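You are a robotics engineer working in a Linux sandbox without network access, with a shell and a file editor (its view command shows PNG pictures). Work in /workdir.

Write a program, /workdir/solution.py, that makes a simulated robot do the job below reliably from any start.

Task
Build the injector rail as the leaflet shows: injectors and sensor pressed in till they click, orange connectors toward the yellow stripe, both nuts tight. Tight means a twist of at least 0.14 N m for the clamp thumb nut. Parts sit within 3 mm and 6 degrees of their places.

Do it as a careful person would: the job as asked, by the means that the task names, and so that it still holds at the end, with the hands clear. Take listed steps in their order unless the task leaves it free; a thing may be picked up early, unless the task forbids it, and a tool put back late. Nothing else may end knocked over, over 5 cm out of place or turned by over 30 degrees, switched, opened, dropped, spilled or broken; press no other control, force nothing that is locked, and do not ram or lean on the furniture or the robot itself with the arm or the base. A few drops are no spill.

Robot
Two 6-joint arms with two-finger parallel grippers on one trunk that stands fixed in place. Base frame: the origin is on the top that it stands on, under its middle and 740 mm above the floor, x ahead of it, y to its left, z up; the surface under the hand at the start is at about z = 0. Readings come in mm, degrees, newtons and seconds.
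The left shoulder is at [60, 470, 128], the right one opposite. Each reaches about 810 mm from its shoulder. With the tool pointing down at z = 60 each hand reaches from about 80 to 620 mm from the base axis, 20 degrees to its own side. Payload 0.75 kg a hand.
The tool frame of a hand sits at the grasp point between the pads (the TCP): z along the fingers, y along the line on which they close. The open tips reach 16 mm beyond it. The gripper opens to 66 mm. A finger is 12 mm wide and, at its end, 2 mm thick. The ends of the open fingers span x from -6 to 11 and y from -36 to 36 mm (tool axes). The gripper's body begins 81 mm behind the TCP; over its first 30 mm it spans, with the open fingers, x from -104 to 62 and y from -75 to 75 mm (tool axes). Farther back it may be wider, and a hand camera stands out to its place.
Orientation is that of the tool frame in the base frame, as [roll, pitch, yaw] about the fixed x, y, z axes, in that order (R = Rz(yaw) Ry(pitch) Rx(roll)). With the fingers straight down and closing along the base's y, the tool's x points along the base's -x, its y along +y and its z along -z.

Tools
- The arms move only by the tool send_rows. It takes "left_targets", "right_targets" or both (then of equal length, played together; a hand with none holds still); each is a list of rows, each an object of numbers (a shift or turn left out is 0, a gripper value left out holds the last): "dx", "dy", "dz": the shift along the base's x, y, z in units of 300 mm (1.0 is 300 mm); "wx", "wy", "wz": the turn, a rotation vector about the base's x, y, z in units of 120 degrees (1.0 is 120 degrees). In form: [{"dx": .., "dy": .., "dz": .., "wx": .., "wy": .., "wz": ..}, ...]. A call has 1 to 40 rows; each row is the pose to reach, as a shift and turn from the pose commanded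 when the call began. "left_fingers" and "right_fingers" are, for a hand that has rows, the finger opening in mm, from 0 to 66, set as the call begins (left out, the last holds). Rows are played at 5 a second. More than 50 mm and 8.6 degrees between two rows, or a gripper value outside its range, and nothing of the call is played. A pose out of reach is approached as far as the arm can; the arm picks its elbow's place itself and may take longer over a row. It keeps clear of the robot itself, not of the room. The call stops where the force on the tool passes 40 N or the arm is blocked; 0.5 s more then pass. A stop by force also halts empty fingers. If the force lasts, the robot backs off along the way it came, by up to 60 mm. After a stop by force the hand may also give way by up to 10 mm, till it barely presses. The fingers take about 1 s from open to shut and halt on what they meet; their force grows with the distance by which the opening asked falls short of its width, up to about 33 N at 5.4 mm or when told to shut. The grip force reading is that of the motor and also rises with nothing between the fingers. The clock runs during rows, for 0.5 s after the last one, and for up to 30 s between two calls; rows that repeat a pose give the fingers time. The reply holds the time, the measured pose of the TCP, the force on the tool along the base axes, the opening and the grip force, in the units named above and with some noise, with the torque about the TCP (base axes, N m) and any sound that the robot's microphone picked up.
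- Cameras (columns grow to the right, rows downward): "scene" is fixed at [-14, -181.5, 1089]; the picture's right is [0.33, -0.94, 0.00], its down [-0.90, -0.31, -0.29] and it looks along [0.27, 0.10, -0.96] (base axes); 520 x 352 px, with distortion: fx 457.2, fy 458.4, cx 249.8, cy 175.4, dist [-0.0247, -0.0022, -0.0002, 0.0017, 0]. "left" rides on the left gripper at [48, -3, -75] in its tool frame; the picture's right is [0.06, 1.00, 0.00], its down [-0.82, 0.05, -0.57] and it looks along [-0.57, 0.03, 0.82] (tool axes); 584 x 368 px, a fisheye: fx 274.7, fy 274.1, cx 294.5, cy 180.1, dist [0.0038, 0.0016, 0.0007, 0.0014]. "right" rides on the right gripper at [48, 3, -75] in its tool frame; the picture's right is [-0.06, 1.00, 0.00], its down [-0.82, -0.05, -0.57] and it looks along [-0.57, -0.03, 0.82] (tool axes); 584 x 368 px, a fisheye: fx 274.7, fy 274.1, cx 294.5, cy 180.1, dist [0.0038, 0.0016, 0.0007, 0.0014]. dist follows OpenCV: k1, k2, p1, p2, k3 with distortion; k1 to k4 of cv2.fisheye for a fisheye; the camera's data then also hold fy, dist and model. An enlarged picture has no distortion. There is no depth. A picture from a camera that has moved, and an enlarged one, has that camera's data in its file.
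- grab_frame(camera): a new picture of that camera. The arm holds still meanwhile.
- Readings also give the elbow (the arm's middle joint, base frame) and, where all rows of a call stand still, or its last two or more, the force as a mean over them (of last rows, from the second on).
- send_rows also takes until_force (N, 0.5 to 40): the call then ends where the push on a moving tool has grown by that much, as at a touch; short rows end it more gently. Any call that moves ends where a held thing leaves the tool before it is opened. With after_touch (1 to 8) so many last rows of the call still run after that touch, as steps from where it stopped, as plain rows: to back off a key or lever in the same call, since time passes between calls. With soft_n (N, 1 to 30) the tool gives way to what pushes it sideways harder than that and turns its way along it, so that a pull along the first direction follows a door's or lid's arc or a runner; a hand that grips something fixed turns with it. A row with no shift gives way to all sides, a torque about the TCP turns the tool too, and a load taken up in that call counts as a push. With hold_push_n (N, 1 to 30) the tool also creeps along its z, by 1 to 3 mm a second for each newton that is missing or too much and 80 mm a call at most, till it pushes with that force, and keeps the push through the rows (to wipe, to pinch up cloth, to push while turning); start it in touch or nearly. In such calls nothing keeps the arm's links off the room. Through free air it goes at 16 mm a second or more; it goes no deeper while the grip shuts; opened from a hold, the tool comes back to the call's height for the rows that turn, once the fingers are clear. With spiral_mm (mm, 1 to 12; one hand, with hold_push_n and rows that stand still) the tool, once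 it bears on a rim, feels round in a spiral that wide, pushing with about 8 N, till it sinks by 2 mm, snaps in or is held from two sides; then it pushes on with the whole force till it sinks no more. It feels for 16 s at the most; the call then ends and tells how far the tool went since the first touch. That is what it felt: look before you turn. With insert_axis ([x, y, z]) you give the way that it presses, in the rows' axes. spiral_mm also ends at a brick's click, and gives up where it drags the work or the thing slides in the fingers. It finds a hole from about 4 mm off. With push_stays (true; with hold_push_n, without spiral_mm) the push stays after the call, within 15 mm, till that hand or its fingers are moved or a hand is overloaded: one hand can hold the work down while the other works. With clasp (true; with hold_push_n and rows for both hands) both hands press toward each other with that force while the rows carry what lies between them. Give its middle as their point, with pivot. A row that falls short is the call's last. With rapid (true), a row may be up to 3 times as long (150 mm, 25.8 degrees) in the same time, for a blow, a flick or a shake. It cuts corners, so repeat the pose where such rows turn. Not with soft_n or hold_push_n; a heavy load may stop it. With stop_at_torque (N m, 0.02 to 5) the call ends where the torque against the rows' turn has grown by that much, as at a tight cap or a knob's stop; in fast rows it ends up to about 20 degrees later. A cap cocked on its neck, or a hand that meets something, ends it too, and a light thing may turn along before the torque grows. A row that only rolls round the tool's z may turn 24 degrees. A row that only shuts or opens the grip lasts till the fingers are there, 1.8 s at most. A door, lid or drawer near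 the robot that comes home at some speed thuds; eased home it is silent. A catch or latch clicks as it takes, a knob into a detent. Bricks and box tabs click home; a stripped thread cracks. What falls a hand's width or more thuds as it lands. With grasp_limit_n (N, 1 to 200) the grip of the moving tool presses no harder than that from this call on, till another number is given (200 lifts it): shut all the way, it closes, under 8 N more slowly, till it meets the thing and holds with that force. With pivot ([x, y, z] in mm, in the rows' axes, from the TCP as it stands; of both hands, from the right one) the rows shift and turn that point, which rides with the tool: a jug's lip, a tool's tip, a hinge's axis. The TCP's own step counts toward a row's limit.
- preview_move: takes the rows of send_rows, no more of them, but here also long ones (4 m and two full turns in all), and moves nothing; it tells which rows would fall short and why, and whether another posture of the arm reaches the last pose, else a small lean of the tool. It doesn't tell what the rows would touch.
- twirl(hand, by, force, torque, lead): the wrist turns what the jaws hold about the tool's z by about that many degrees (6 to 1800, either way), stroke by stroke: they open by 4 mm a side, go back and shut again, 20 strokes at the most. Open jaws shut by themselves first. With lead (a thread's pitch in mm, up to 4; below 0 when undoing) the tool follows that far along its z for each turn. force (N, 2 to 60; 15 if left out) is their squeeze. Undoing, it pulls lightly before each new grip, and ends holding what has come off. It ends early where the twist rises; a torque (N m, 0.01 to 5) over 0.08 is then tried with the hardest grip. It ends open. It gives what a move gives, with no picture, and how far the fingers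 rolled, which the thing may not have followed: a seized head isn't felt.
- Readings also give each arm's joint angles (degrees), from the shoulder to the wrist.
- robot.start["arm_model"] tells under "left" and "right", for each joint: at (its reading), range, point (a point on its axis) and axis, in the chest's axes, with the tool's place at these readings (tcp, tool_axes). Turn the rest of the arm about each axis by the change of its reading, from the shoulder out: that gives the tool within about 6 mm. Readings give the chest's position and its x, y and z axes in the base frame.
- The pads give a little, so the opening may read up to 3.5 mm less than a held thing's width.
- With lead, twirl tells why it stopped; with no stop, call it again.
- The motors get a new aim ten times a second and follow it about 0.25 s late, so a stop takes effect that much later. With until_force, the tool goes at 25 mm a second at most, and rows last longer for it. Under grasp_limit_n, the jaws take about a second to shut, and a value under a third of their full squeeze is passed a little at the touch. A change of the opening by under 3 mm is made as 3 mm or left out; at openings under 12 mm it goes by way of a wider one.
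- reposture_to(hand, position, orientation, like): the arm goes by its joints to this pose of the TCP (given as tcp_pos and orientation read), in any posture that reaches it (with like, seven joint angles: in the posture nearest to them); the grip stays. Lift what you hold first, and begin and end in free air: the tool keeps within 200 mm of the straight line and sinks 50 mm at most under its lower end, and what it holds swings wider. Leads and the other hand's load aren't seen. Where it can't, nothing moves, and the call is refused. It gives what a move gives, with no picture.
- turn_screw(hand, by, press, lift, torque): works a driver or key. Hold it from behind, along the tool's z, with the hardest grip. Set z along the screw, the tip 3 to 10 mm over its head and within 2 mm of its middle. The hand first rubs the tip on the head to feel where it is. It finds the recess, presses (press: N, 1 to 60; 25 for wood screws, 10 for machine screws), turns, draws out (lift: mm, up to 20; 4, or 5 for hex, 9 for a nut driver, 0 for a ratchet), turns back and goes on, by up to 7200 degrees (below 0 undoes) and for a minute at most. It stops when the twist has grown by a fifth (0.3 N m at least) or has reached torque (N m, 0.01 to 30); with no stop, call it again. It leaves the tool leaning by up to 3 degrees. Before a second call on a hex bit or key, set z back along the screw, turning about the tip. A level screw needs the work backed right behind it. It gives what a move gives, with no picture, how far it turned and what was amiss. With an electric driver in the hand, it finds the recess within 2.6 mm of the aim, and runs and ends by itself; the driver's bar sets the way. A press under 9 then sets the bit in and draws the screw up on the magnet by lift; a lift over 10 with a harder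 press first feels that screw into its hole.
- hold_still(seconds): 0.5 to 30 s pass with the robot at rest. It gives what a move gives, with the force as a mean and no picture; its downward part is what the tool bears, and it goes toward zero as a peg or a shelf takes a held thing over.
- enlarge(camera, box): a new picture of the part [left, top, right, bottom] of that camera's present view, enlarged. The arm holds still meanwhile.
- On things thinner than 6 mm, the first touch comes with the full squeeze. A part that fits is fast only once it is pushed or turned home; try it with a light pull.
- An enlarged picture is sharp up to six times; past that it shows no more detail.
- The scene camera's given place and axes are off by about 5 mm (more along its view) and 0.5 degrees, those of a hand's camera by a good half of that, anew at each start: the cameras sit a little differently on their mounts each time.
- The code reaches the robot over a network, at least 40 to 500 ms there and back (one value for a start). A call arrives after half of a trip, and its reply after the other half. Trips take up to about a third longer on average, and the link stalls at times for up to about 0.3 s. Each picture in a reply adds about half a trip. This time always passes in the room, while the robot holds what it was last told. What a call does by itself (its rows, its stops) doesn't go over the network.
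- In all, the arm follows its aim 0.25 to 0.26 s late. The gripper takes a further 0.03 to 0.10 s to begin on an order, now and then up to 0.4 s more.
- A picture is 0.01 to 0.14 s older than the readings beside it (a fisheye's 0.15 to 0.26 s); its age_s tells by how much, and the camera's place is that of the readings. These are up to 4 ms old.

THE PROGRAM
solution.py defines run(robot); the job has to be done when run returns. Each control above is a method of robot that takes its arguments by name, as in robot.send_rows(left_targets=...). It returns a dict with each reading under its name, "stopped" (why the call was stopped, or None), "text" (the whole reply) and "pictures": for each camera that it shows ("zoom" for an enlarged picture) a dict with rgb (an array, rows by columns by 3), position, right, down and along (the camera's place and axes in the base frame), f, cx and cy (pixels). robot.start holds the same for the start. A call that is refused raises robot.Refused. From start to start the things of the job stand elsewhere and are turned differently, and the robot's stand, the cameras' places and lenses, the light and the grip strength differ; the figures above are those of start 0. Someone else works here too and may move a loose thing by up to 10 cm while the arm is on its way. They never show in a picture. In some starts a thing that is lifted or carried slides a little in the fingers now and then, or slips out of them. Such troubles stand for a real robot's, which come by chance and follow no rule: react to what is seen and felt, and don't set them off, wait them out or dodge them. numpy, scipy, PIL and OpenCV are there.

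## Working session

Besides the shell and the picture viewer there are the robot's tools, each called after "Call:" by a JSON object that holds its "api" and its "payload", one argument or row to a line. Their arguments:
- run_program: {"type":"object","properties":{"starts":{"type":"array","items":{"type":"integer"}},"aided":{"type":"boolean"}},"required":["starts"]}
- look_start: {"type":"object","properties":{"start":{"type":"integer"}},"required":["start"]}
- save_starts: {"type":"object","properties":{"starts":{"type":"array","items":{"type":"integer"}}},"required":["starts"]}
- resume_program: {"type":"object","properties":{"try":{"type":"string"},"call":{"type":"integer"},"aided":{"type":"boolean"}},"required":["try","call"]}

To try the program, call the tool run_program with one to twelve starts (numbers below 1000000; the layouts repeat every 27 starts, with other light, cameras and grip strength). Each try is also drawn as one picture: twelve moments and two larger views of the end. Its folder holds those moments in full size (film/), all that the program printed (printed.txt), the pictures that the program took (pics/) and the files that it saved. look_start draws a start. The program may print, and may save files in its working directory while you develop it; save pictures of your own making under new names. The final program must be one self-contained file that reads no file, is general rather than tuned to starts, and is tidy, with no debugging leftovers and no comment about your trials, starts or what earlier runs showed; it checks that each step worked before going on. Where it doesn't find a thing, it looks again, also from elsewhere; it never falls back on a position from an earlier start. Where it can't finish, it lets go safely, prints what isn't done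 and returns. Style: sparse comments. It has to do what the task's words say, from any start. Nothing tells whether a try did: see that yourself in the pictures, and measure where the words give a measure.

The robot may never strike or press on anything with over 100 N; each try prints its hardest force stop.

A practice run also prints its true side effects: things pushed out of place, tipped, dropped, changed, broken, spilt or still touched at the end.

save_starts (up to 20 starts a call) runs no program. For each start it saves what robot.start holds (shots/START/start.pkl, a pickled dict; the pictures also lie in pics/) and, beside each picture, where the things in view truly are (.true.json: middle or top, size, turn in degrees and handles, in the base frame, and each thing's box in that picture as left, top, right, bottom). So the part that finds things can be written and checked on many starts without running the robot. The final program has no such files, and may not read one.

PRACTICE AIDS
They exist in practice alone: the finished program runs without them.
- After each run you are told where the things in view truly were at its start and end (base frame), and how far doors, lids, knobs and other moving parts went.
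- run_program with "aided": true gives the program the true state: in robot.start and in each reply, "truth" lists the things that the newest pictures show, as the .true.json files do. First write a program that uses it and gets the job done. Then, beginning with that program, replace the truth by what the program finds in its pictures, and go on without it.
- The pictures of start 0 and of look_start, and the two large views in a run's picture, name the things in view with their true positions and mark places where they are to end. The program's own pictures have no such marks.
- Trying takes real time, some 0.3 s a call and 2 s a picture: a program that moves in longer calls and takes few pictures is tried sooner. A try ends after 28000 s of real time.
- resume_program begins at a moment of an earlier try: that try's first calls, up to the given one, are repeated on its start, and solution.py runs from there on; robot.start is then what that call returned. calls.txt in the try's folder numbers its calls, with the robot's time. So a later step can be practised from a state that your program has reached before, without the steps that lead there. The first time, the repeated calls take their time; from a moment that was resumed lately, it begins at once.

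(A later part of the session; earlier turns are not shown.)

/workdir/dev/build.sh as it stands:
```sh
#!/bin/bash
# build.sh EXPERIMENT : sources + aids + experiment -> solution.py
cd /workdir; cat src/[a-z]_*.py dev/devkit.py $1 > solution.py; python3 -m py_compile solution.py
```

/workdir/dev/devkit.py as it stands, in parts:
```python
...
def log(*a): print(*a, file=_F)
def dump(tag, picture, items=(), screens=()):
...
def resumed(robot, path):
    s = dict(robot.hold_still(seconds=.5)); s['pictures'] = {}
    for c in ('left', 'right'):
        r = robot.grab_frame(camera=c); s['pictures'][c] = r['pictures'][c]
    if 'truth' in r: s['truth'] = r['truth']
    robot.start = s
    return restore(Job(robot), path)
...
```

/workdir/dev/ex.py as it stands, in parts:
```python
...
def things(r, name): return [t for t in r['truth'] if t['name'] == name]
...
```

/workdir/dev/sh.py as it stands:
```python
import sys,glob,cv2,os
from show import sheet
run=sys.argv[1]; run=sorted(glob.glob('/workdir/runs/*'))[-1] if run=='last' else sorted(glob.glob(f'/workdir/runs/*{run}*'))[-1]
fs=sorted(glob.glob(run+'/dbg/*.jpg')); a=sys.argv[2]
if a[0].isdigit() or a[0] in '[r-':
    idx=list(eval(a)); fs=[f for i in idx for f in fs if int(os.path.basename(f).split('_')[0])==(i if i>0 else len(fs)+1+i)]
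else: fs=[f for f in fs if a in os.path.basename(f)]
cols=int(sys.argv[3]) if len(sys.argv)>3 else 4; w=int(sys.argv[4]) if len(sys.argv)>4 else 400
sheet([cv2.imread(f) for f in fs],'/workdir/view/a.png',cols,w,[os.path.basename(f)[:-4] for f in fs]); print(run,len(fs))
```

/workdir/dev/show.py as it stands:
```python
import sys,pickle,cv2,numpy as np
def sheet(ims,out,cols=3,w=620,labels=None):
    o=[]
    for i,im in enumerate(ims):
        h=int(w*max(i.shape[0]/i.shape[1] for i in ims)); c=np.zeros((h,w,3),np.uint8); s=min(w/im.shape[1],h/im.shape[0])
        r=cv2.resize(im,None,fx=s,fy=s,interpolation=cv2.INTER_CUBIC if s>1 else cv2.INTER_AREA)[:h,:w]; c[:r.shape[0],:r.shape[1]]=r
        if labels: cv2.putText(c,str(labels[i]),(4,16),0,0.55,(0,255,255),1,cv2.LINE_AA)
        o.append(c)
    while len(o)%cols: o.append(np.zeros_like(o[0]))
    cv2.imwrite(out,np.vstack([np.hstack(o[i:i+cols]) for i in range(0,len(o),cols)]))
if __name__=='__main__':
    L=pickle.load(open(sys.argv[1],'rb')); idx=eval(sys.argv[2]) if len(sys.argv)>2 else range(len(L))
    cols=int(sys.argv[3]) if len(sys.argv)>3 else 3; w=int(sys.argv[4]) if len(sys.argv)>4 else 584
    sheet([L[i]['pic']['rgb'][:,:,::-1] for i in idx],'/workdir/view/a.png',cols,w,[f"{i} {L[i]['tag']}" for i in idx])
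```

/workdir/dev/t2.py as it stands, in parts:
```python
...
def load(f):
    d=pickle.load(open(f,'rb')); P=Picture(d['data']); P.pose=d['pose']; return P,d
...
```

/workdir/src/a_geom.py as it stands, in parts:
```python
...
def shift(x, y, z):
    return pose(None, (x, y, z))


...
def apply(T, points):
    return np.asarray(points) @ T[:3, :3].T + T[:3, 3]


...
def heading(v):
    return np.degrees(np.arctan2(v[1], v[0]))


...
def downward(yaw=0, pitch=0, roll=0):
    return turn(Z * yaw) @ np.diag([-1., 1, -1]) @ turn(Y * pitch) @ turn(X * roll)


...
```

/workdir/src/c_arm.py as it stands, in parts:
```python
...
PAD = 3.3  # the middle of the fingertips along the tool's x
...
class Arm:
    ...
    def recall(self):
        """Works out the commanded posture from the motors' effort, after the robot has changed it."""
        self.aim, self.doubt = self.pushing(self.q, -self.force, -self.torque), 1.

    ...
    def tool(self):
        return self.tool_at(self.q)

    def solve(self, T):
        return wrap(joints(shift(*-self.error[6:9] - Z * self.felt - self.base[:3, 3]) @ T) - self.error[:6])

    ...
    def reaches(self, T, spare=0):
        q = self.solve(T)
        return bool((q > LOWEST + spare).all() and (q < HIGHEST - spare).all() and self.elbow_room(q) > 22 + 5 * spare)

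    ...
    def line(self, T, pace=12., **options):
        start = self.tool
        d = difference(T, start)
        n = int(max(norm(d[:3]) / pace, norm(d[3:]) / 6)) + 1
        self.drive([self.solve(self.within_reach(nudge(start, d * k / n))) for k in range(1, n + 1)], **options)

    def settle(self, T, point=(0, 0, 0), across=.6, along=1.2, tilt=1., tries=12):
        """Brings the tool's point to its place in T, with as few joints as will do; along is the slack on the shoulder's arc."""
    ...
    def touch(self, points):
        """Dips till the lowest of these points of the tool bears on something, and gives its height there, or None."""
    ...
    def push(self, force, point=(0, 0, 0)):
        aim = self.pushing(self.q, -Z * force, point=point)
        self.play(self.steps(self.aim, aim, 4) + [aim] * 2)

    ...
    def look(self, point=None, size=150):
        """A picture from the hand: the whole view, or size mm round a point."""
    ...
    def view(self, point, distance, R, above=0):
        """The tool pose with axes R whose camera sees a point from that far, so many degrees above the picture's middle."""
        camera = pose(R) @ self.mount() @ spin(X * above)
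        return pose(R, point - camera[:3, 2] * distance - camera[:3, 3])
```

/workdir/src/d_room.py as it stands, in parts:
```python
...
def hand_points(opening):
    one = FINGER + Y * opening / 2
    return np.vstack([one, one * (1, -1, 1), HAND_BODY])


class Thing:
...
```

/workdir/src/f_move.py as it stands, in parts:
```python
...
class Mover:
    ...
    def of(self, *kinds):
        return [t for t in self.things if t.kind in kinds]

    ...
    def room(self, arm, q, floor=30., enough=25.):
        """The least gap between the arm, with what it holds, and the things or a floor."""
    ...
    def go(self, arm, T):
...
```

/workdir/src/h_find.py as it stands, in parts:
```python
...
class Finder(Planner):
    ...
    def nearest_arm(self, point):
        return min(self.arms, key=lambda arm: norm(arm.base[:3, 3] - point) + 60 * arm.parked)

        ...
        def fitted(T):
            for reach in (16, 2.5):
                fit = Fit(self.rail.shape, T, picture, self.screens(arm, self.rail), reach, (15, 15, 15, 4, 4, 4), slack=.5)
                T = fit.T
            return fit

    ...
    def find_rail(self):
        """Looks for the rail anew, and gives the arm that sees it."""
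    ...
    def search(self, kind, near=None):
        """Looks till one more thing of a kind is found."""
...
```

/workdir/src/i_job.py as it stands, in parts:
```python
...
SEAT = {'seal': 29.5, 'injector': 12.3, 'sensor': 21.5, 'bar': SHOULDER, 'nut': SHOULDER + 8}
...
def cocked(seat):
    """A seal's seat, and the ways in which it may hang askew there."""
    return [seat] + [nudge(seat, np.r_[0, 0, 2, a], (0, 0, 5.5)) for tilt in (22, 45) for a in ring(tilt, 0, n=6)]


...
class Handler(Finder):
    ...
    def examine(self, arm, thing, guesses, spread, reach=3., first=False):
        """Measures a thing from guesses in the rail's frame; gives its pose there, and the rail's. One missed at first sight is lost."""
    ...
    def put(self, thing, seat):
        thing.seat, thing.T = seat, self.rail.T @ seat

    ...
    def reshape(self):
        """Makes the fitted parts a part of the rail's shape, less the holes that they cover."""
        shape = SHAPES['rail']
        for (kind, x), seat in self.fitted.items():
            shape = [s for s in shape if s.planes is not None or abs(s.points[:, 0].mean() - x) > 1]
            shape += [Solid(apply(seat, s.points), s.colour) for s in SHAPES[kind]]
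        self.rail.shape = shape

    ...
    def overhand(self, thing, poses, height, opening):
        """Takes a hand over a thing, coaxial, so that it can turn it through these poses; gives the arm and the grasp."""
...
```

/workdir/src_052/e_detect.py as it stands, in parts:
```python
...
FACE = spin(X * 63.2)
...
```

```bash
cd /workdir; cat > dev/x12.py <<'EOF'
def run(robot):
    J = resumed(robot, '/workdir/runs/057_start23/step03.pkl')
    arm = J.arms[0]; arm.recall(); arm.held = None
    def see(tag):
        r = robot.grab_frame(camera=arm.side)
        log(tag, arm.tool[:3, 3], arm.force, arm.opening, arm.heard, [(t['centre'], t['yaw'], t.get('tilt')) for t in r['truth'] if t['name'] in ('injector seal', 'injector rail body')])
    see('begin')
    J.find_rail()
    for x in (60, -20):
        thing = Thing('seal', np.eye(4)); seat = shift(x, 0, SEAT['seal']); J.put(thing, seat)
        J.fitted.pop(('seal', x), None); J.reshape(); J.things.append(thing)
        for other in J.of('seal'):
            if other is not thing: J.things.remove(other)
        try:
            arm, G = J.overhand(thing, [thing.T], 14, 13)
        except Trouble as e:
            log(e); continue
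        found, rail = J.examine(arm, thing, cocked(seat), (1.5, 1.5, 1.2, 10, 10, .1), 2.5, first=True)
        T = rail @ seat @ G @ shift(-PAD, 0, 0)
        arm.line(T, 5); arm.settle(T, across=.5); see('above')
        dump('above', arm.look(thing.middle, 70))
        log(arm.touch(hand_points(arm.opening))); see('touched')
        for f in (4, 8, 14, 20, 26, 32, 38):
            with suppress(Stopped): arm.push(f)
            see('push %d' % f)
        dump('pushed', arm.look(thing.middle, 70))
        arm.push(0); arm.line(shift(0, 0, 25) @ T); see('off'); dump('off', arm.look(thing.middle, 70))
    leaflet = J.of('leaflet')[0]; p = apply(leaflet.T @ FACE, (0, 148, 0))
    arm = J.nearest_arm(p)
    for d in (330, 380, 430):
        for pitch in (-30, -15, 0):
            T = arm.view(p, d, downward(heading(leaflet.T[:3, 1]), pitch - 10), 15)
            if arm.reaches(T) and J.room(arm, arm.solve(T)) > 24:
                J.go(arm, T); dump('leaflet', arm.look()); dump('leaflet', arm.look(p, 430)); return
EOF
bash dev/build.sh dev/x12.py
```

```text
(no output)
```

Call:
{"api": "resume_program", "payload": {
  "try": "057_start23",
  "call": 227,
  "aided": true
}}

```text
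start 23: the program ran to its end; ended at 473 s after 86 calls; force stops 0; side effects: ir seal0 on the floor; picture: runs/062_start23/film.png
truly, at the start (base frame, mm): injector rail body middle [207.0, 55.0, 45.0], turned -141.0 degrees; injector seal middle [411.0, 437.0, 6.0], turned -159.0 degrees; injector seal middle [124.0, 240.0, 6.0], turned 6.0 degrees; injector seal middle [146.0, 336.0, 6.0], turned -145.0 degrees; injector seal middle [424.0, 345.0, 6.0], turned -121.0 degrees; clamp bar middle [249.0, -194.0, 4.0], turned -93.0 degrees; gas injector middle [235.0, 410.0, 10.0], turned 177.0 degrees; gas injector middle [29.0, 332.0, 10.0], turned -121.0 degrees; gas injector middle [536.0, 327.0, 10.0], turned 75.0 degrees; gas injector middle [5.0, 169.0, 10.0], turned 98.0 degrees; clamp thumb nut middle [70.0, -274.0, 8.0], turned -92.0 degrees; clamp thumb nut middle [296.0, -129.0, 8.0], turned 27.0 degrees; pressure sensor middle [190.0, -116.0, 11.0], turned 32.0 degrees; sensor block middle [360.0, -260.0, 10.0], turned -90.0 degrees; injector block middle [286.0, 339.0, 16.0], turned -94.0 degrees
truly, at the end (base frame, mm): injector rail body middle [207.0, 55.0, 45.0], turned -141.0 degrees; injector seal middle [232.0, 75.0, 35.0], turned 46.0 degrees; injector seal middle [170.0, 25.0, 35.0], turned -47.0 degrees; injector seal middle [262.0, 101.0, 35.0], turned 12.0 degrees; clamp bar middle [249.0, -194.0, 4.0], turned -93.0 degrees; gas injector middle [235.0, 410.0, 10.0], turned 177.0 degrees; gas injector middle [29.0, 332.0, 10.0], turned -121.0 degrees; gas injector middle [536.0, 327.0, 10.0], turned 75.0 degrees; gas injector middle [5.0, 169.0, 10.0], turned 98.0 degrees; clamp thumb nut middle [70.0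, -274.0, 8.0], turned -92.0 degrees; clamp thumb nut middle [296.0, -129.0, 8.0], turned 27.0 degrees; pressure sensor middle [190.0, -116.0, 11.0], turned 32.0 degrees; leaflet middle [533.0, 22.0, 133.0], turned -94.0 degrees; sensor block middle [360.0, -260.0, 10.0], turned -90.0 degrees; injector block middle [286.0, 339.0, 16.0], turned -94.0 degrees
```

```bash
cd /workdir; cat runs/062_start23/out.txt | grep -v "^   " | cut -c1-260 | sed 's/\.0,/,/g; s/\.0\]/]/g'
```

```text
begin [175.45  25.07  78.59] [ 1.1 -3.  -0.2] 26.1  [([207, 55, 45], -141, 0), ([-2008, -306, -731], 70, 90), ([232, 75, 35], 48, 0), ([170, 25, 37], -48, 16), ([263, 100, 35], 4, 0)]
  #1 whole rail 0.83 327 [-0.03  1.46  0.03 -0.25  0.62  0.06] yellow 1.0 lit 0.9 red 1.0 lit green 0.7 green 0.4
  #2 rail 0.65 188 [ 0.29 -0.94  1.07 -0.03  0.1  -0.06] yellow 1.0 lit 0.4 red 1.0 lit green 0.4 green 0.0
  #3 set seal 1.00 147 [ 1.42 -0.95  0.62  6.68 15.07 -0.02] green 1.0 lit green 1.0
above [167.38  21.08  59.14] [ 1.3 -6.8  0.5] 12.6  [([207, 55, 45], -141, 0), ([-2008, -306, -731], 70, 90), ([232, 75, 35], 48, 0), ([169, 25, 35], -46, 0), ([263, 100, 35], 4, 0)]
39.01712224577997
touched [167.87  20.5   55.28] [-1.9  2.4 -0.3] 12.8  [([207, 55, 45], -141, 0), ([-2008, -306, -731], 70, 90), ([232, 75, 35], 48, 0), ([170, 25, 34], -47, 0), ([263, 100, 35], 4, 0)]
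push 4 [167.97  20.2   55.49] [ 0.9 -6.3  3. ] 12.6  [([207, 55, 45], -141, 0), ([-2008, -306, -731], 70, 90), ([232, 75, 35], 48, 0), ([170, 25, 34], -47, 0), ([263, 100, 35], 4, 0)]
push 8 [167.87  20.51  55.49] [ 0.6 -3.8  3.8] 12.8  [([207, 55, 45], -141, 0), ([-2008, -306, -731], 70, 90), ([232, 75, 35], 48, 0), ([170, 25, 34], -46, 0), ([263, 100, 35], 4, 0)]
push 14 [168.28  21.42  53.89] [-1.   0.7  6.7] 12.6  [([207, 55, 45], -141, 0), ([-2008, -306, -731], 70, 90), ([232, 75, 35], 48, 0), ([170, 25, 33], -47, 1), ([263, 100, 35], 4, 0)]
push 20 [168.58  21.83  52.58] [ 0.1 -3.9 14.5] 12.8  [([207, 55, 45], -141, 0), ([-2008, -306, -731], 70, 90), ([232, 75, 35], 48, 0), ([170, 25, 32], -46, 0), ([263, 100, 35], 4, 0)]
push 26 [168.48  21.83  52.48] [ 0.  -2.4 17.6] 12.8  [([207, 55, 45], -141, 0), ([-2008, -306, -731], 70, 90), ([232, 75, 35], 48, 0), ([170, 25, 32], -46, 0), ([263, 100, 35], 4, 0)]
push 32 [167.97  22.04  51.87] [ 0.4 -3.5 25.5] 12.9  [([207, 55, 45], -141, 0), ([-2008, -306, -731], 70, 90), ([232, 75, 35], 48, 0), ([170, 25, 32], -47, 0), ([263, 100, 35], 4, 0)]
push 38 [167.87  22.04  51.77] [-0.3 -1.4 28.8] 12.9  [([207, 55, 45], -141, 0), ([-2008, -306, -731], 70, 90), ([232, 75, 35], 48, 0), ([170, 25, 32], -47, 0), ([263, 100, 35], 4, 0)]
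off [166.32  20.54  86.08] [ 1.8 -8.4  1.2] 12.6  [([207, 55, 45], -141, 0), ([-2008, -306, -731], 70, 90), ([232, 75, 35], 48, 0), ([170, 25, 35], -47, 0), ([262, 101, 35], 12, 0)]
  #7 rail 0.67 246 [-0.03  0.97  0.31  0.07  0.19  0.04] yellow 1.0 lit 0.6 red 1.0 lit green 0.1 green 0.0
  #8 set seal 1.00 131 [ 0.57 -0.35 -1.72 -0.73  1.81 -0.  ] green 1.0 lit green 1.0
above [234.88  74.36  59.9 ] [ 0.9 -1.7 -0.7] 12.6  [([207, 55, 45], -141, 0), ([-2008, -306, -731], 70, 90), ([232, 75, 35], 48, 0), ([170, 25, 35], -47, 0), ([262, 101, 35], 12, 0)]
38.88075988243364
touched [235.36  72.89  54.95] [-2.2  2.6  0. ] 12.8  [([207, 55, 45], -141, 0), ([-2008, -306, -731], 70, 90), ([232, 76, 34], 49, 0), ([170, 25, 35], -47, 0), ([262, 101, 35], 12, 0)]
push 4 [235.45  72.58  55.45] [ 0.7 -1.5  2.1] 12.8  [([207, 55, 45], -141, 0), ([-2008, -306, -731], 70, 90), ([232, 76, 34], 49, 0), ([170, 25, 35], -47, 0), ([262, 101, 35], 12, 0)]
push 8 [235.75  73.28  55.45] [-0.1  1.8  1.2] 12.8  [([207, 55, 45], -141, 0), ([-2008, -306, -731], 70, 90), ([232, 76, 34], 49, 0), ([170, 25, 35], -47, 0), ([262, 101, 35], 12, 0)]
push 14 [235.05  74.5   54.04] [-0.3 -0.7  7.3] 12.6  [([207, 55, 45], -141, 0), ([-2008, -306, -731], 70, 90), ([232, 76, 34], 49, 0), ([170, 25, 35], -47, 0), ([262, 101, 35], 12, 0)]
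push 20 [234.55  75.62  52.03] [-0.8  3.2 10.6] 12.4  [([207, 55, 45], -141, 0), ([-2008, -306, -731], 70, 90), ([232, 76, 33], 49, 0), ([170, 25, 35], -47, 0), ([262, 101, 35], 12, 0)]
push 26 [233.95  76.33  51.42] [-0.2 -0.9 17.8] 12.4  [([207, 55, 45], -141, 0), ([-2008, -306, -731], 70, 90), ([232, 76, 32], 49, 0), ([170, 25, 35], -47, 0), ([262, 101, 35], 12, 0)]
push 32 [233.05  77.44  51.22] [ 0.5  0.3 24.8] 12.4  [([207, 55, 45], -141, 0), ([-2008, -306, -731], 70, 90), ([232, 76, 32], 48, 0), ([170, 25, 35], -47, 0), ([262, 101, 35], 12, 0)]
push 38 [233.57  78.44  50.82] [-0.7  2.7 27.7] 12.4  [([207, 55, 45], -141, 0), ([-2008, -306, -731], 70, 90), ([232, 76, 32], 47, 1), ([170, 25, 35], -47, 0), ([262, 101, 35], 12, 0)]
off [234.59  72.91  86.67] [ 1.7 -6.2  1.9] 12.6  [([207, 55, 45], -141, 0), ([-2008, -306, -731], 70, 90), ([232, 75, 35], 46, 0), ([170, 25, 35], -47, 0), ([262, 101, 35], 12, 0)]
```

```bash
cd /workdir; sed -n 548,640p runs/057_start26/out.txt | cut -c1-250 | grep -v "^      touch"
```

```text
  LEVEL right nut -0.308535846799451 seen -0.6 [271.27 -80.55   7.41]
     plain 0.83 tumbled 0.38 [-0.  0. -1.]
     flat 0.83 propped 0.86 [ 0.28 -0.18 -0.51 -0.56 -0.01  0.  ]
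  #215 nut 0.83 174 [ 0.58 -0.3  -0.93 -0.1   0.05 -0.  ] brass 0.7 lit 1.0
  t1454 at [ 0.31  0.42  0.14  0.22 -0.12  0.03] F [-0.2  0.4 -2.3] open 32.5 0.0 
  t1457 gripped [ 0.29 -0.28  0.44  0.13 -0.07  0.03] F [1.3 1.7 0.2] open 21.2 8.6 
     firm 0.77 slid 0.77 [ 0.4   0.33  0.16  0.02 -0.25 -0.  ]
  #216 hold 0.77 183 [-0.26  0.44 -0.13 -0.01  0.    0.01] brass 0.7 lit 1.0
  #217 rail 0.69 267 [ 0.32  0.07  0.06 -0.04  0.05 -0.07] steel 0.9 red 1.0 black 0.2 brass 0.5 lit 0.7 orange 0.9
     firm 0.54 slid 0.56 [ 0.13  0.05 -0.31 -0.01  2.47  0.  ]
  #218 hold 0.54 166 [-0.01 -0.08  0.07 -0.   -0.   -0.  ] brass 0.8 lit 0.1
  #219 rail 0.71 269 [-0.12  0.36  0.41 -0.09 -0.01 -0.01] steel 0.9 red 1.0 black 0.2 brass 0.5 lit 0.7 orange 0.9
  t1470 align [-0.11 -2.34 10.24 -0.3  -0.06 -0.14] F [ 4.1  5.1 -0.1] open 20.8 31.1 
  #220 rail 0.58 264 [-1.28  0.91 -0.37  0.21  0.15  0.78] steel 1.0 red 0.8 black 0.3 brass 0.4 lit 0.7 orange 0.0
  t1489 align [ 1.03 -2.56 -4.41  0.08 -0.19 -0.81] F [ 7.3 12.9  0.1] open 19.5 32.9 
  #221 rail 0.59 264 [-0.83  1.55 -0.43  0.16  0.33  0.42] steel 1.0 red 0.7 black 0.3 brass 0.4 lit 0.9 orange 0.0
  t1507 align [-0.81 -1.12 -4.73  1.34  0.86  0.23] F [ 5.6 10.6 -1.2] open 19.2 33.0 
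  STOP stopped in row 3 (right hand): the force on the tool passed its limit at 40 N (the readings are from after the stop); the commanded pose is now the measured one [ 9.2 13.4  9.1] [-0.25, 0.2, -0.01]
TROUBLE Stopped('the right arm was stopped: stopped in row 3 (right hand): the force on the tool passed its limit at 40 N (the readings are from after the stop); the commanded pose is now the measured one')
  t1543 laid [ 3.83  5.7  34.84 -5.63  2.46  0.15] F [-4.6 -7.9 -1.5] open 19.8 11.3 stops so far: 1, the hardest at 40 N
  #222 whole rail 0.75 567 [-1.28 -0.02 -0.72 -0.05  0.37  0.76] steel 0.8 blue 0.9 yellow 1.0 red 0.8 black 0.2 brass 0.6 lit 0.8 orange 0.8
  #223 set nut 0.04 74 [-0.35 -0.22 -0.1   0.02 -0.03 -0.  ] brass 0.0 lit 0.1
  #224 set nut 0.12 101 [ 0.51 -0.38  0.04  0.01  0.14  0.  ] brass 0.1 lit 0.2
===== nut 2
  #226 nut 0.95 65 [-0.11  0.79  0.    0.01 -0.   -0.  ] brass 0.9 lit 1.0
FOUND nut [ 366.11 -357.78    8.  ] [-0. -0.  1.]
plan nut direct right 12.2 [ 310.19 -350.76    8.  ] [ 26.6    0.93 133.17  -2.29  45.66 -61.87] [ 0.  0. -1.] -> [376.22  -2.59  89.98] [56.82 50.11 33.76 -2.3  95.91  2.24] [ 0.  0. -1.]
     flat 0.00 propped 0.00 [-0.01  0.01 -0.09  0.07  0.04 -0.  ]
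  #227 nut 0.00 142 [-0.07 -0.2  -0.   -0.    0.   -0.  ] brass 0.0 lit 0.0
  GONE
     plain 0.53 tumbled 0.85 [-0.  0. -1.]
     flat 0.85 propped 0.96 [-0.27  1.03 -1.23  1.3   0.16  0.  ]
  #229 nut 0.96 65 [   1.16    2.59    2.41 -109.   -142.07   -1.47] brass 0.9 lit 1.0
FOUND nut [246.44 -92.93   8.24] [-0.    0.02 -1.  ]
plan nut direct right 12.2 [ 366.11 -357.78    8.  ] [ 21.21   8.48 122.83  -2.29  48.46 116.14] [ 0.  0. -1.] -> [376.22  -2.59  89.98] [56.82 50.11 33.76 -2.3  95.91 81.56] [ 0.  0. -1.]
  #230 nut 0.93 144 [ 0.14  0.93  0.5   0.   -0.04  0.  ] brass 0.9 lit 1.0
  LEVEL right nut 23.476622601539976 seen 0.5 [ 366.25 -356.85    8.5 ]
     flat 0.14 propped 0.96 [ -0.61  -4.25 -22.43   0.11  -0.2   -0.  ]
  #231 nut 0.96 143 [ 1.23 10.96 -1.97  0.1  -0.17 -0.  ] brass 0.9 lit 1.0
  t1613 at [-0.47  0.34 10.96 -0.1   2.39 -0.25] F [-3.5 -1.2 -3.6] open 32.8 0.1 stops so far: 1, the hardest at 40 N
TROUBLE Trouble('the hand does not get to the nut')
  #232 whole rail 0.78 556 [ 0.04 -0.29  0.18 -0.16  0.05 -0.02] steel 0.8 blue 0.8 yellow 1.0 red 1.0 black 0.2 brass 0.7 lit 0.8 orange 0.9
===== nut 2
plan nut direct right 12.5 [ 367.49 -345.89    6.03] [ 23.04   9.46 121.89  -2.27  48.19 117.33] [ 0.  0. -1.] -> [376.3   -2.88  89.98] [  56.8    50.01   33.93   -2.3    95.83 -129.06] [ 0.  0. -1.]
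     plain 0.66 tumbled 0.34 [ 0.08 -1.   -0.  ]
     flat 0.66 propped 0.93 [ 0.18  1.38  2.1   0.38 -0.09 -0.  ]
  #233 nut 0.93 140 [ -1.32 -11.17   2.39   0.1    0.17   0.  ] brass 0.9 lit 1.0
  LEVEL right nut 24.7849265528285 seen 0.4 [ 366.16 -357.04    8.43]
     flat 0.13 propped 0.31 [ -0.72  -3.93 -12.01  -2.33  -1.06  -0.05]
  #234 nut 0.31 154 [-0.    6.94 -1.71 -2.55 -1.02 -0.05] brass 0.5 lit 0.0
  GONE
     plain 0.18 tumbled 0.38 [ 0.53 -0.85  0.  ]
     flat 0.38 propped 0.37 [ 0.25  0.07  0.14 -0.12 -0.07 -1.33]
     flat 0.38 propped 0.38 [  0.87  -1.06   2.5   -0.3  -13.99  -2.57]
  #236 nut 0.38 37 [  0.39  -0.99   3.36  92.08 -50.76  91.7 ] brass 0.4 lit 0.4
     flat 0.12 propped 0.09 [-0.13 -0.81 -0.26  0.06  0.03 -0.  ]
  #238 nut 0.12 33 [ 1.05 -1.45 -0.01  0.    0.   -0.  ] brass 0.0 lit 0.2
     flat 0.88 propped 0.90 [ 0.55 -1.01 -3.24 -0.11 -0.17  0.  ]
  #240 nut 0.88 77 [ 0.68 -1.38  0.   -0.01 -0.01  0.  ] brass 0.8 lit 1.0
FOUND nut [ 365.81 -356.42    8.  ] [-0.  0.  1.]
plan nut direct right 12.3 [ 365.81 -356.42    8.  ] [ 21.47   8.51 122.78  -2.32  48.48 -66.65] [ 0. -0. -1.] -> [376.3   -2.88  89.98] [56.8  50.01 33.93 -2.3  95.83 71.02] [ 0.  0. -1.]
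  #241 nut 0.97 143 [-0.73  0.7   0.29  0.01 -0.04  0.  ] brass 0.9 lit 1.0
  LEVEL right nut 17.358847048073706 seen 0.3 [ 365.08 -355.72    8.29]
     plain 0.18 tumbled 0.25 [-0.88 -0.47 -0.  ]
     flat 0.25 propped 0.30 [   1.54    3.84   -8.33 -113.6   -35.76  116.69]
  #242 nut 0.25 204 [  -2.78   -5.43    0.97  112.9    36.46 -116.27] brass 0.3 lit 0.2
  GONE
     plain 0.20 tumbled 0.31 [-1.    0.07  0.  ]
     flat 0.31 propped 0.31 [-0.05 -0.51  0.11  0.01  0.07 -0.3 ]
     flat 0.31 propped 0.37 [-0.2   0.06  3.11 -0.87  2.84  0.14]
  #244 nut 0.31 106 [ -1.59   0.71  -0.6   93.31 -53.04 -96.98] brass 0.4 lit 0.1
     flat 0.00 propped 0.00 [0. 0. 0. 0. 0. 0.]
  #245 nut 0.00 0 [0. 0. 0. 0. 0. 0.]
     plain 0.73 tumbled 0.31 [ 0.08 -1.   -0.  ]
     flat 0.73 propped 0.88 [-0.54  0.12 -2.05  0.28  0.28  0.  ]
  #247 nut 0.88 77 [-5.61 -0.12  0.05  0.28  0.28  0.  ] brass 0.8 lit 1.0
FOUND nut [ 365.33 -355.26    8.06] [ 0. -0.  1.]
plan nut direct right 14.1 [ 365.33 -355.26    8.06] [ 21.44   8.59 122.65  -1.81  48.7  -67.9 ] [-0.  0. -1.] -> [376.3   -2.88  89.98] [  56.8    50.01   33.93   -2.3    95.83 -129.16] [ 0.  0. -1.]
  #248 nut 0.95 143 [-0.88 -0.88  0.14 -0.28 -0.35 -0.  ] brass 0.9 lit 1.0
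  LEVEL right nut 17.188104461133843 seen 0.2 [ 364.47 -356.15    8.19]
     plain 0.18 tumbled 0.26 [ 0.  0. -1.]
     flat 0.26 propped 0.81 [ 0.42  5.85 -9.89  9.2  -0.75 -0.  ]
  #249 nut 0.81 152 [   0.35   -6.42    1.08  -17.59 -178.32  -14.64] brass 0.9 lit 0.6
  replan [   0.41   -6.3    -0.46  -17.59 -178.32  -14.64]
plan nut relay right 5.0 [246.44 -92.93   8.24] [ 72.45  46.32  63.48 -18.48 105.24 -23.09] [ 0.08 -0.62 -0.78] -> [199.   -56.93  11.  ] [  54.03   17.96  122.58   77.94   42.8  -133.09] [-0.31  0.7  -0.64]
```

```bash
cd /workdir; sed -n 640,760p runs/057_start26/out.txt | cut -c1-230 | grep -v "^     "
```

```text
plan nut relay right 5.0 [246.44 -92.93   8.24] [ 72.45  46.32  63.48 -18.48 105.24 -23.09] [ 0.08 -0.62 -0.78] -> [199.   -56.93  11.  ] [  54.03   17.96  122.58   77.94   42.8  -133.09] [-0.31  0.7  -0.64]
  #250 nut 1.00 110 [ 0.51 -0.74 -1.9  -3.09 -1.62 -0.03] brass 1.0 lit 1.0
  replan [ 0.53 -0.78 -1.83 -3.09 -1.62 -0.03]
plan nut relay right 5.0 [246.97 -93.71   6.4 ] [ 80.88  16.42 124.03 -70.7   36.36 -67.05] [ 0.6   0.24 -0.76] -> [199.   -56.93  11.  ] [  54.39   20.23  124.03   83.91   41.19 -141.5 ] [-0.29  0.72 -0.63]
  #251 nut 0.91 136 [-0.49 -0.33  0.09  0.33 -1.11  0.03] brass 1.0 lit 0.7
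  replan [-0.46 -0.32  0.12  0.33 -1.11  0.03]
plan nut relay right 6.1 [246.52 -94.03   6.53] [ 83.09  17.09 131.23 -97.32  38.42 135.76] [ 0.68  0.37 -0.64] -> [199.   -56.93  11.  ] [ 56.44  19.72 116.99  60.28  41.2   68.73] [-0.32  0.57 -0.75]
  #252 nut 0.68 143 [ 0.78  0.9  -0.48  1.32  2.58 -0.  ] brass 0.8 lit 0.5
  LEVEL right nut 0.7739569179536261 seen -2.0 [247.23 -93.1    6.02]
  #253 nut 0.68 180 [ 0.01 -3.5  -1.86 -0.62  0.37  0.  ] brass 0.8 lit 0.5
  t1840 at [ 1.84 -3.91  2.92 -2.34  0.45 -1.41] F [ 0.6  3.  -5.5] open 32.8 0.0 stops so far: 1, the hardest at 40 N
TROUBLE Trouble('the hand does not get to the nut')
  #254 whole rail 0.78 547 [ 0.41  0.01 -0.32 -0.09  0.14  0.07] steel 0.8 blue 1.0 yellow 1.0 red 1.0 black 0.2 brass 0.6 lit 0.8 orange 0.9
===== nut 2
plan nut relay right 5.0 [247.23 -96.61   6.15] [ 80.41  36.97  86.19 -35.45  82.62 -44.7 ] [ 0.47 -0.44 -0.76] -> [199.   -56.93  11.  ] [  55.82   18.95  128.09   95.88   37.9  -158.03] [-0.21  0.76 -0.61]
  #255 nut 0.99 112 [ 0.93  0.14  0.16 -0.8  -1.68  0.02] brass 1.0 lit 1.0
  replan [ 0.97  0.13  0.2  -0.8  -1.68  0.02]
plan nut relay right 6.1 [248.2  -96.49   6.35] [ 86.54  33.99  98.55 -52.45  74.59 133.5 ] [ 0.72 -0.28 -0.63] -> [191.   -43.07  11.  ] [ 85.35  47.95  64.42 -28.66  99.6  -28.67] [ 0.39 -0.53 -0.75]
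  #256 nut 0.62 144 [ 1.72  0.2  -0.32  1.51  1.28 -0.  ] brass 0.7 lit 0.4
  LEVEL right nut 11.57322336040582 seen -2.0 [249.89 -96.26   6.01]
  #257 nut 0.25 184 [ 0.1   0.83  0.22  0.03 -0.09  0.  ] brass 0.3 lit 0.2
  GONE
  #259 nut 0.09 65 [ 0.53 -2.93  0.    0.   -0.   -0.  ] brass 0.1 lit 0.0
  #261 nut 0.71 72 [-0.28  3.27  2.18  4.   15.23  0.49] brass 0.6 lit 0.9
FOUND nut [247.33 -94.9   10.41] [ 0.26 -0.07  0.96]
plan nut direct right 12.2 [247.33 -94.9   10.41] [  56.98   25.82   96.46   14.25   63.79 -115.72] [-0.26  0.07 -0.96] -> [376.6   -2.88  89.98] [  56.77   50.1    33.77   -2.3    95.91 -136.71] [ 0.  0. -1.]
  #262 nut 0.91 138 [   0.83   -1.01   -2.47 -160.48   71.92   26.7 ] brass 0.9 lit 0.9
  replan [   0.48   -1.19   -4.09 -160.48   71.92   26.7 ]
plan nut relay right 5.4 [ 364.88 -362.45    7.55] [ 41.01  11.69 126.05 -42.58  54.51 -44.21] [ 0.29 -0.45 -0.85] -> [ 224.   -256.93   11.  ] [  19.44   12.13  138.63   54.22   62.39 -140.06] [-0.43  0.64 -0.64]
  #263 nut 0.90 115 [ 0.61  6.03  0.73 -7.4  -3.41 -0.01] brass 0.8 lit 1.0
  LEVEL right nut 19.40622908363561 seen -0.4 [ 365.53 -356.5     8.4 ]
  #264 nut 1.00 111 [-1.38  1.94 -1.51 -7.18 -2.11 -0.29] brass 1.0 lit 1.0
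  replan [-1.36  1.86 -1.38 -7.18 -2.11 -0.29]
plan nut relay right 6.1 [247.81 -96.09   6.32] [ 76.79  48.87  63.32 -28.77 108.14 145.94] [ 0.26 -0.7  -0.67] -> [191.   -43.07  11.  ] [ 86.01  45.45  65.44 -30.21 100.21 -27.39] [ 0.42 -0.52 -0.75]
  #265 nut 0.74 144 [ 1.51 -1.31 -0.13 -0.35 -1.85  0.  ] brass 0.9 lit 0.5
  LEVEL right nut 15.7358043031202 seen -1.8 [249.36 -97.4    6.21]
  #266 nut 0.22 212 [-10.21  29.08  -0.9   -1.22   6.48  -0.06] brass 0.2 lit 0.2
  GONE
  #268 nut 0.15 71 [-2.52 -1.4  -0.    0.    0.    0.  ] brass 0.1 lit 0.2
  #270 nut 0.59 72 [ 3.49 -1.24  0.61  2.33  4.18  0.02] brass 0.8 lit 0.2
  #271 nut 0.14 74 [-0.65  1.65  0.    0.    0.    0.  ] brass 0.2 lit 0.0
  #273 nut 0.29 21 [  2.2    2.11  -8.29  91.7    2.94 -33.6 ] brass 0.5 lit 0.0
  #274 nut 0.08 70 [1.18 1.16 0.3  0.   0.   0.  ] brass 0.1 lit 0.0
  #276 nut 0.52 62 [ 0.41 -2.09  0.   -0.01  0.    0.  ] brass 0.4 lit 0.8
  #277 nut 0.55 92 [  -0.94    0.15    5.54  -71.28   47.15 -101.78] brass 0.6 lit 0.5
TROUBLE Trouble('there is no way to carry the nut')
  #278 whole rail 0.78 555 [-0.94 -0.65 -0.36 -0.11  0.12  0.08] steel 0.7 blue 0.9 yellow 1.0 red 1.0 black 0.2 brass 0.7 lit 0.8 orange 0.8
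  #279 set nut 0.02 76 [-0.02  0.02  0.01 -0.01 -0.   -0.  ] brass 0.0 lit 0.1
  #280 set nut 0.08 104 [ 0.01  0.01 -0.   -0.    0.    0.  ] brass 0.1 lit 0.0
===== nut 2
  #282 nut 0.83 46 [  -3.04   -2.37    3.88 -178.81   20.55   -0.02] brass 0.7 lit 1.0
FOUND nut [248.76 -95.65   8.  ] [ 0.  0. -1.]
  #283 nut 0.13 41 [ 3.05  1.14  0.   -0.    0.   -0.  ] brass 0.2 lit 0.0
  #284 nut 0.10 27 [ 3.41 -2.93 -0.01 -0.    0.   -0.  ] brass 0.2 lit 0.0
plan nut relay right 6.5 [248.76 -95.65   8.  ] [ 52.51  12.28 130.08  78.14  23.42  71.25] [ 0.    0.64 -0.77] -> [199.   -56.93  11.  ] [  52.89   22.52  119.11   73.83   46.86 -125.98] [-0.39  0.66 -0.64]
  #285 nut 0.95 110 [ 0.16 -0.05 -1.77  1.32  0.71 -0.02] brass 0.9 lit 1.0
  replan [ 0.15 -0.02 -1.73  1.32  0.71 -0.02]
plan nut relay right 6.5 [248.91 -95.67   6.27] [  49.61   14.59  135.85  110.05   31.72 -140.9 ] [ 0.02  0.77 -0.64] -> [199.   -56.93  11.  ] [ 55.86  20.78 115.17  58.13  44.04  72.32] [-0.35  0.55 -0.75]
  #286 nut 0.66 142 [-0.48  1.2  -0.24 -1.4  -0.7   0.  ] brass 0.7 lit 0.5
```

```bash
cd /workdir/dev; python3 sh.py 057_start26 "[216,217,218,219,220,221,222,229]" 4 400; awk '$2>1466 && $2<1545' ../runs/057_start26/calls.txt | tr '\n' ';' | sed 's/ s send_rows//g'
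```

```text
/workdir/runs/057_start26 8
864 1468.1;865 1468.2 s enlarge;866 1469.8;867 1469.8 s enlarge;868 1470.3 s enlarge;869 1472.1;870 1473.5;871 1474.8;872 1476.2;873 1477.5;874 1478.9;875 1480.3;876 1481.6;877 1483.0;878 1484.8;879 1486.2;880 1487.6;881 1488.9;882 1489.0 s enlarge;883 1490.6;884 1492.0;885 1493.3;886 1494.7;887 1496.1;888 1497.4;889 1498.8;890 1500.1;891 1501.5;892 1502.8;893 1504.2;894 1505.6;895 1507.0;896 1507.1 s enlarge;897 1508.5;898 1509.5;899 1511.2;900 1520.2;901 1521.5;902 1523.9;903 1525.2;904 1526.6;905 1528.0;906 1529.3;907 1530.8;908 1532.1;909 1533.5;910 1534.8;911 1536.2;912 1537.5;913 1538.9;914 1540.3;915 1541.2;916 1543.4;
```

View /workdir/view/a.png

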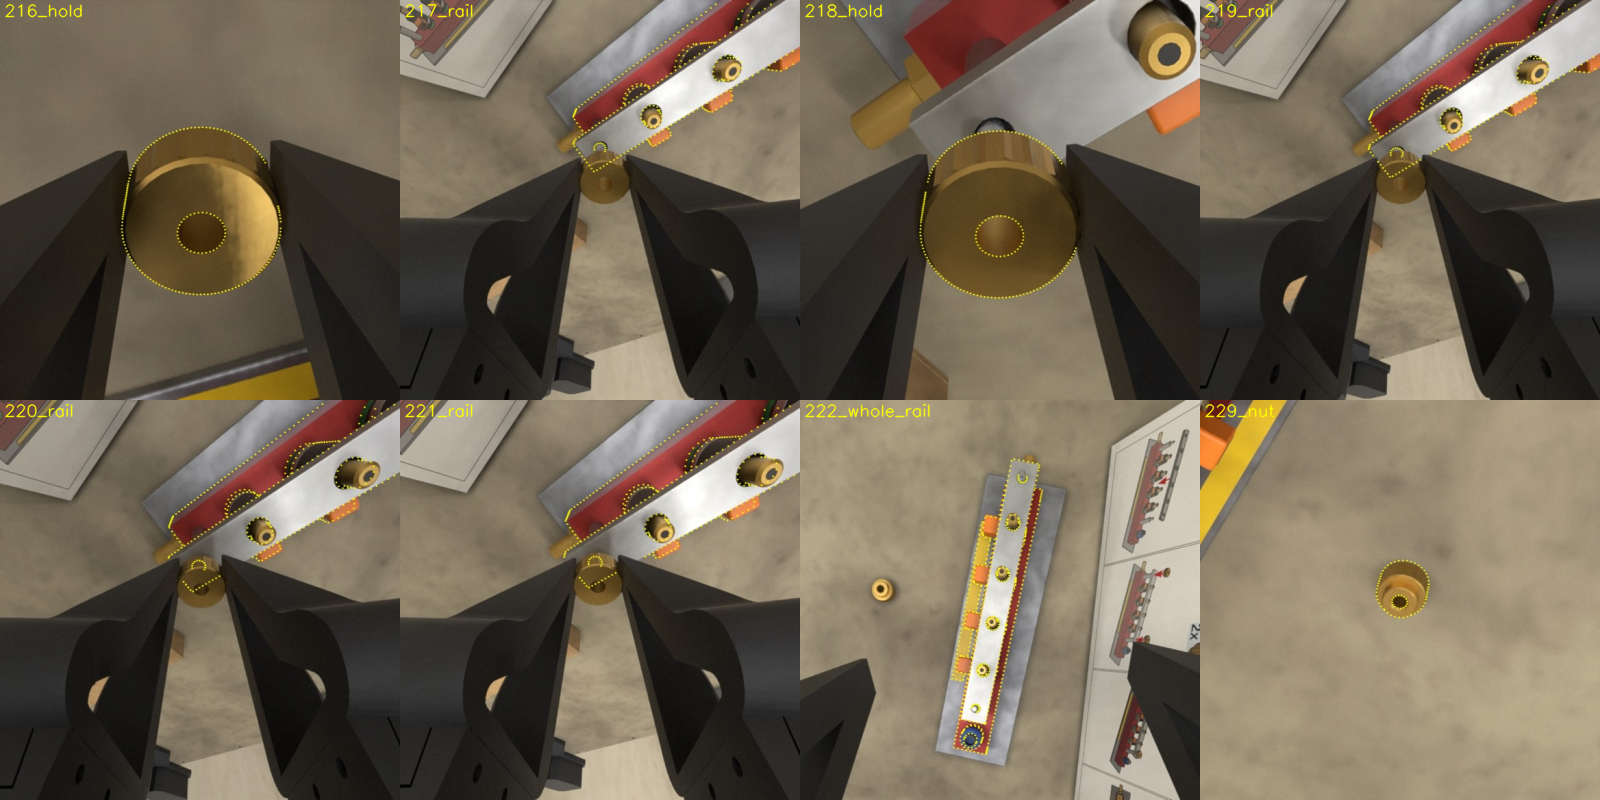

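```bash
cd /workdir; cat > dev/t27.py <<'EOF'
import glob,json,numpy as np
out=[]
for s in range(27):
    rail=None
    for f in glob.glob(f'/workdir/shots/{s}/pics/*.true.json'):
        for t in json.load(open(f)):
            if t['name']=='injector rail body': rail=t
    if not rail: print(s,'none'); continue
    a=np.radians(rail['yaw']); u=np.array([np.cos(a),np.sin(a)]); o=np.array(rail['centre'][:2])-12.5*u
    d=[min(np.hypot(*(o+x*u-(60,y))) for y in (470,-470)) for x in (-94,-60,-20,20,60,94,128)]
    out.append((round(max(d[0],d[5])),s,np.round(d).astype(int).tolist(),o.round().tolist(),rail['yaw']))
for o in sorted(out)[::-1]: print(o)
EOF
python3 dev/t27.py; grep -h " align " runs/057*/out.txt | python3 -c "
import sys,re,numpy as np
prev=None;rows=[]
for l in sys.stdin:
    t=int(re.search(r't(\d+)',l).group(1)); v=np.array(re.search(r'\[([^\]]*)\]',l).group(1).split(),float)
    if prev and 0<t-prev[0]<25: rows.append((t-prev[0],np.hypot(*v[:2]),v[2]))
    prev=(t,v)
r=np.array(rows); print(len(r),np.percentile(r[:,0],[10,50,75,90,97]),np.percentile(r[:,2],[0,3,10,50,90,100]))"
```

```text
176 [ 2.   6.5 10.  17.  20. ] [-4.73  -1.085 -0.755  0.08   0.77  10.64 ]Traceback (most recent call last):
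  File "/workdir/dev/t27.py", line 7, in <module>
    if t['name']=='injector rail body': rail=t
       ~^^^^^^^^
TypeError: string indices must be integers, not 'str'
```

```bash
cd /workdir; sed -i "s/for t in json.load(open(f)):/for t in json.load(open(f))['things']:/" dev/t27.py; python3 dev/t27.py
```

```text
(568, 26, [568, 538, 505, 472, 440, 415, 390], [373.0, -96.0], -95.0)
(506, 19, [506, 501, 466, 431, 397, 369, 342], [280.0, -80.0], -90.0)
(502, 5, [502, 477, 450, 424, 401, 383, 368], [236.0, -71.0], -164.0)
(498, 3, [376, 405, 439, 474, 509, 498, 468], [280.0, 70.0], -90.0)
(489, 25, [489, 518, 505, 470, 435, 407, 380], [302.0, -48.0], -91.0)
(489, 17, [356, 376, 403, 431, 462, 489, 516], [324.0, -147.0], 95.0)
(483, 4, [465, 462, 463, 467, 475, 483, 494], [248.0, 45.0], 18.0)
(481, 13, [481, 461, 441, 423, 409, 399, 392], [257.0, -86.0], 179.0)
(480, 24, [480, 510, 498, 462, 428, 399, 371], [286.0, -47.0], -91.0)
(479, 16, [479, 510, 493, 458, 424, 396, 368], [282.0, -50.0], -89.0)
(475, 12, [475, 442, 402, 363, 324, 292, 259], [148.0, -98.0], -91.0)
(474, 23, [417, 422, 431, 443, 458, 474, 456], [217.0, 63.0], -141.0)
(474, 7, [382, 409, 442, 476, 506, 474, 442], [260.0, 57.0], -96.0)
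(471, 14, [309, 336, 369, 404, 440, 471, 502], [245.0, -130.0], 91.0)
(469, 20, [469, 500, 493, 458, 422, 393, 365], [270.0, -44.0], -90.0)
(461, 15, [461, 491, 510, 475, 440, 410, 382], [280.0, -30.0], -90.0)
(461, 1, [461, 491, 510, 475, 440, 410, 382], [280.0, -30.0], -90.0)
(458, 11, [458, 471, 443, 418, 394, 376, 361], [191.0, -60.0], -58.0)
(457, 22, [457, 426, 390, 356, 322, 295, 270], [295.0, -181.0], -99.0)
(451, 21, [451, 480, 515, 501, 466, 437, 408], [296.0, 8.0], 91.0)
(420, 9, [420, 393, 364, 337, 312, 294, 279], [271.0, -191.0], -80.0)
(414, 8, [409, 439, 475, 485, 446, 414, 382], [227.0, -5.0], 94.0)
(407, 0, [263, 285, 314, 345, 378, 407, 436], [257.0, -206.0], 92.0)
(401, 6, [232, 260, 296, 332, 369, 401, 434], [251.0, -221.0], 77.0)
(384, 18, [384, 369, 355, 346, 341, 340, 342], [132.0, -128.0], -178.0)
(374, 10, [374, 345, 312, 280, 251, 229, 210], [280.0, -273.0], -176.0)
(347, 2, [347, 319, 288, 259, 234, 216, 202], [225.0, -253.0], -83.0)
```

```bash
cd /workdir/dev; python3 sh.py 057_start12 "[135,136,137,138,139,140,141,143]" 4 400; sed -n 326,346p ../runs/057_start12/out.txt | cut -c1-330 | grep "plan\|firm"
```

```text
/workdir/runs/057_start12 8
     firm 0.92 slid 0.89 [-0.44  0.23  0.17 -0.03 -0.16 -0.06]
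     firm 0.37 slid 0.77 [-4.18  0.02  2.35  0.   10.73  0.01]
```

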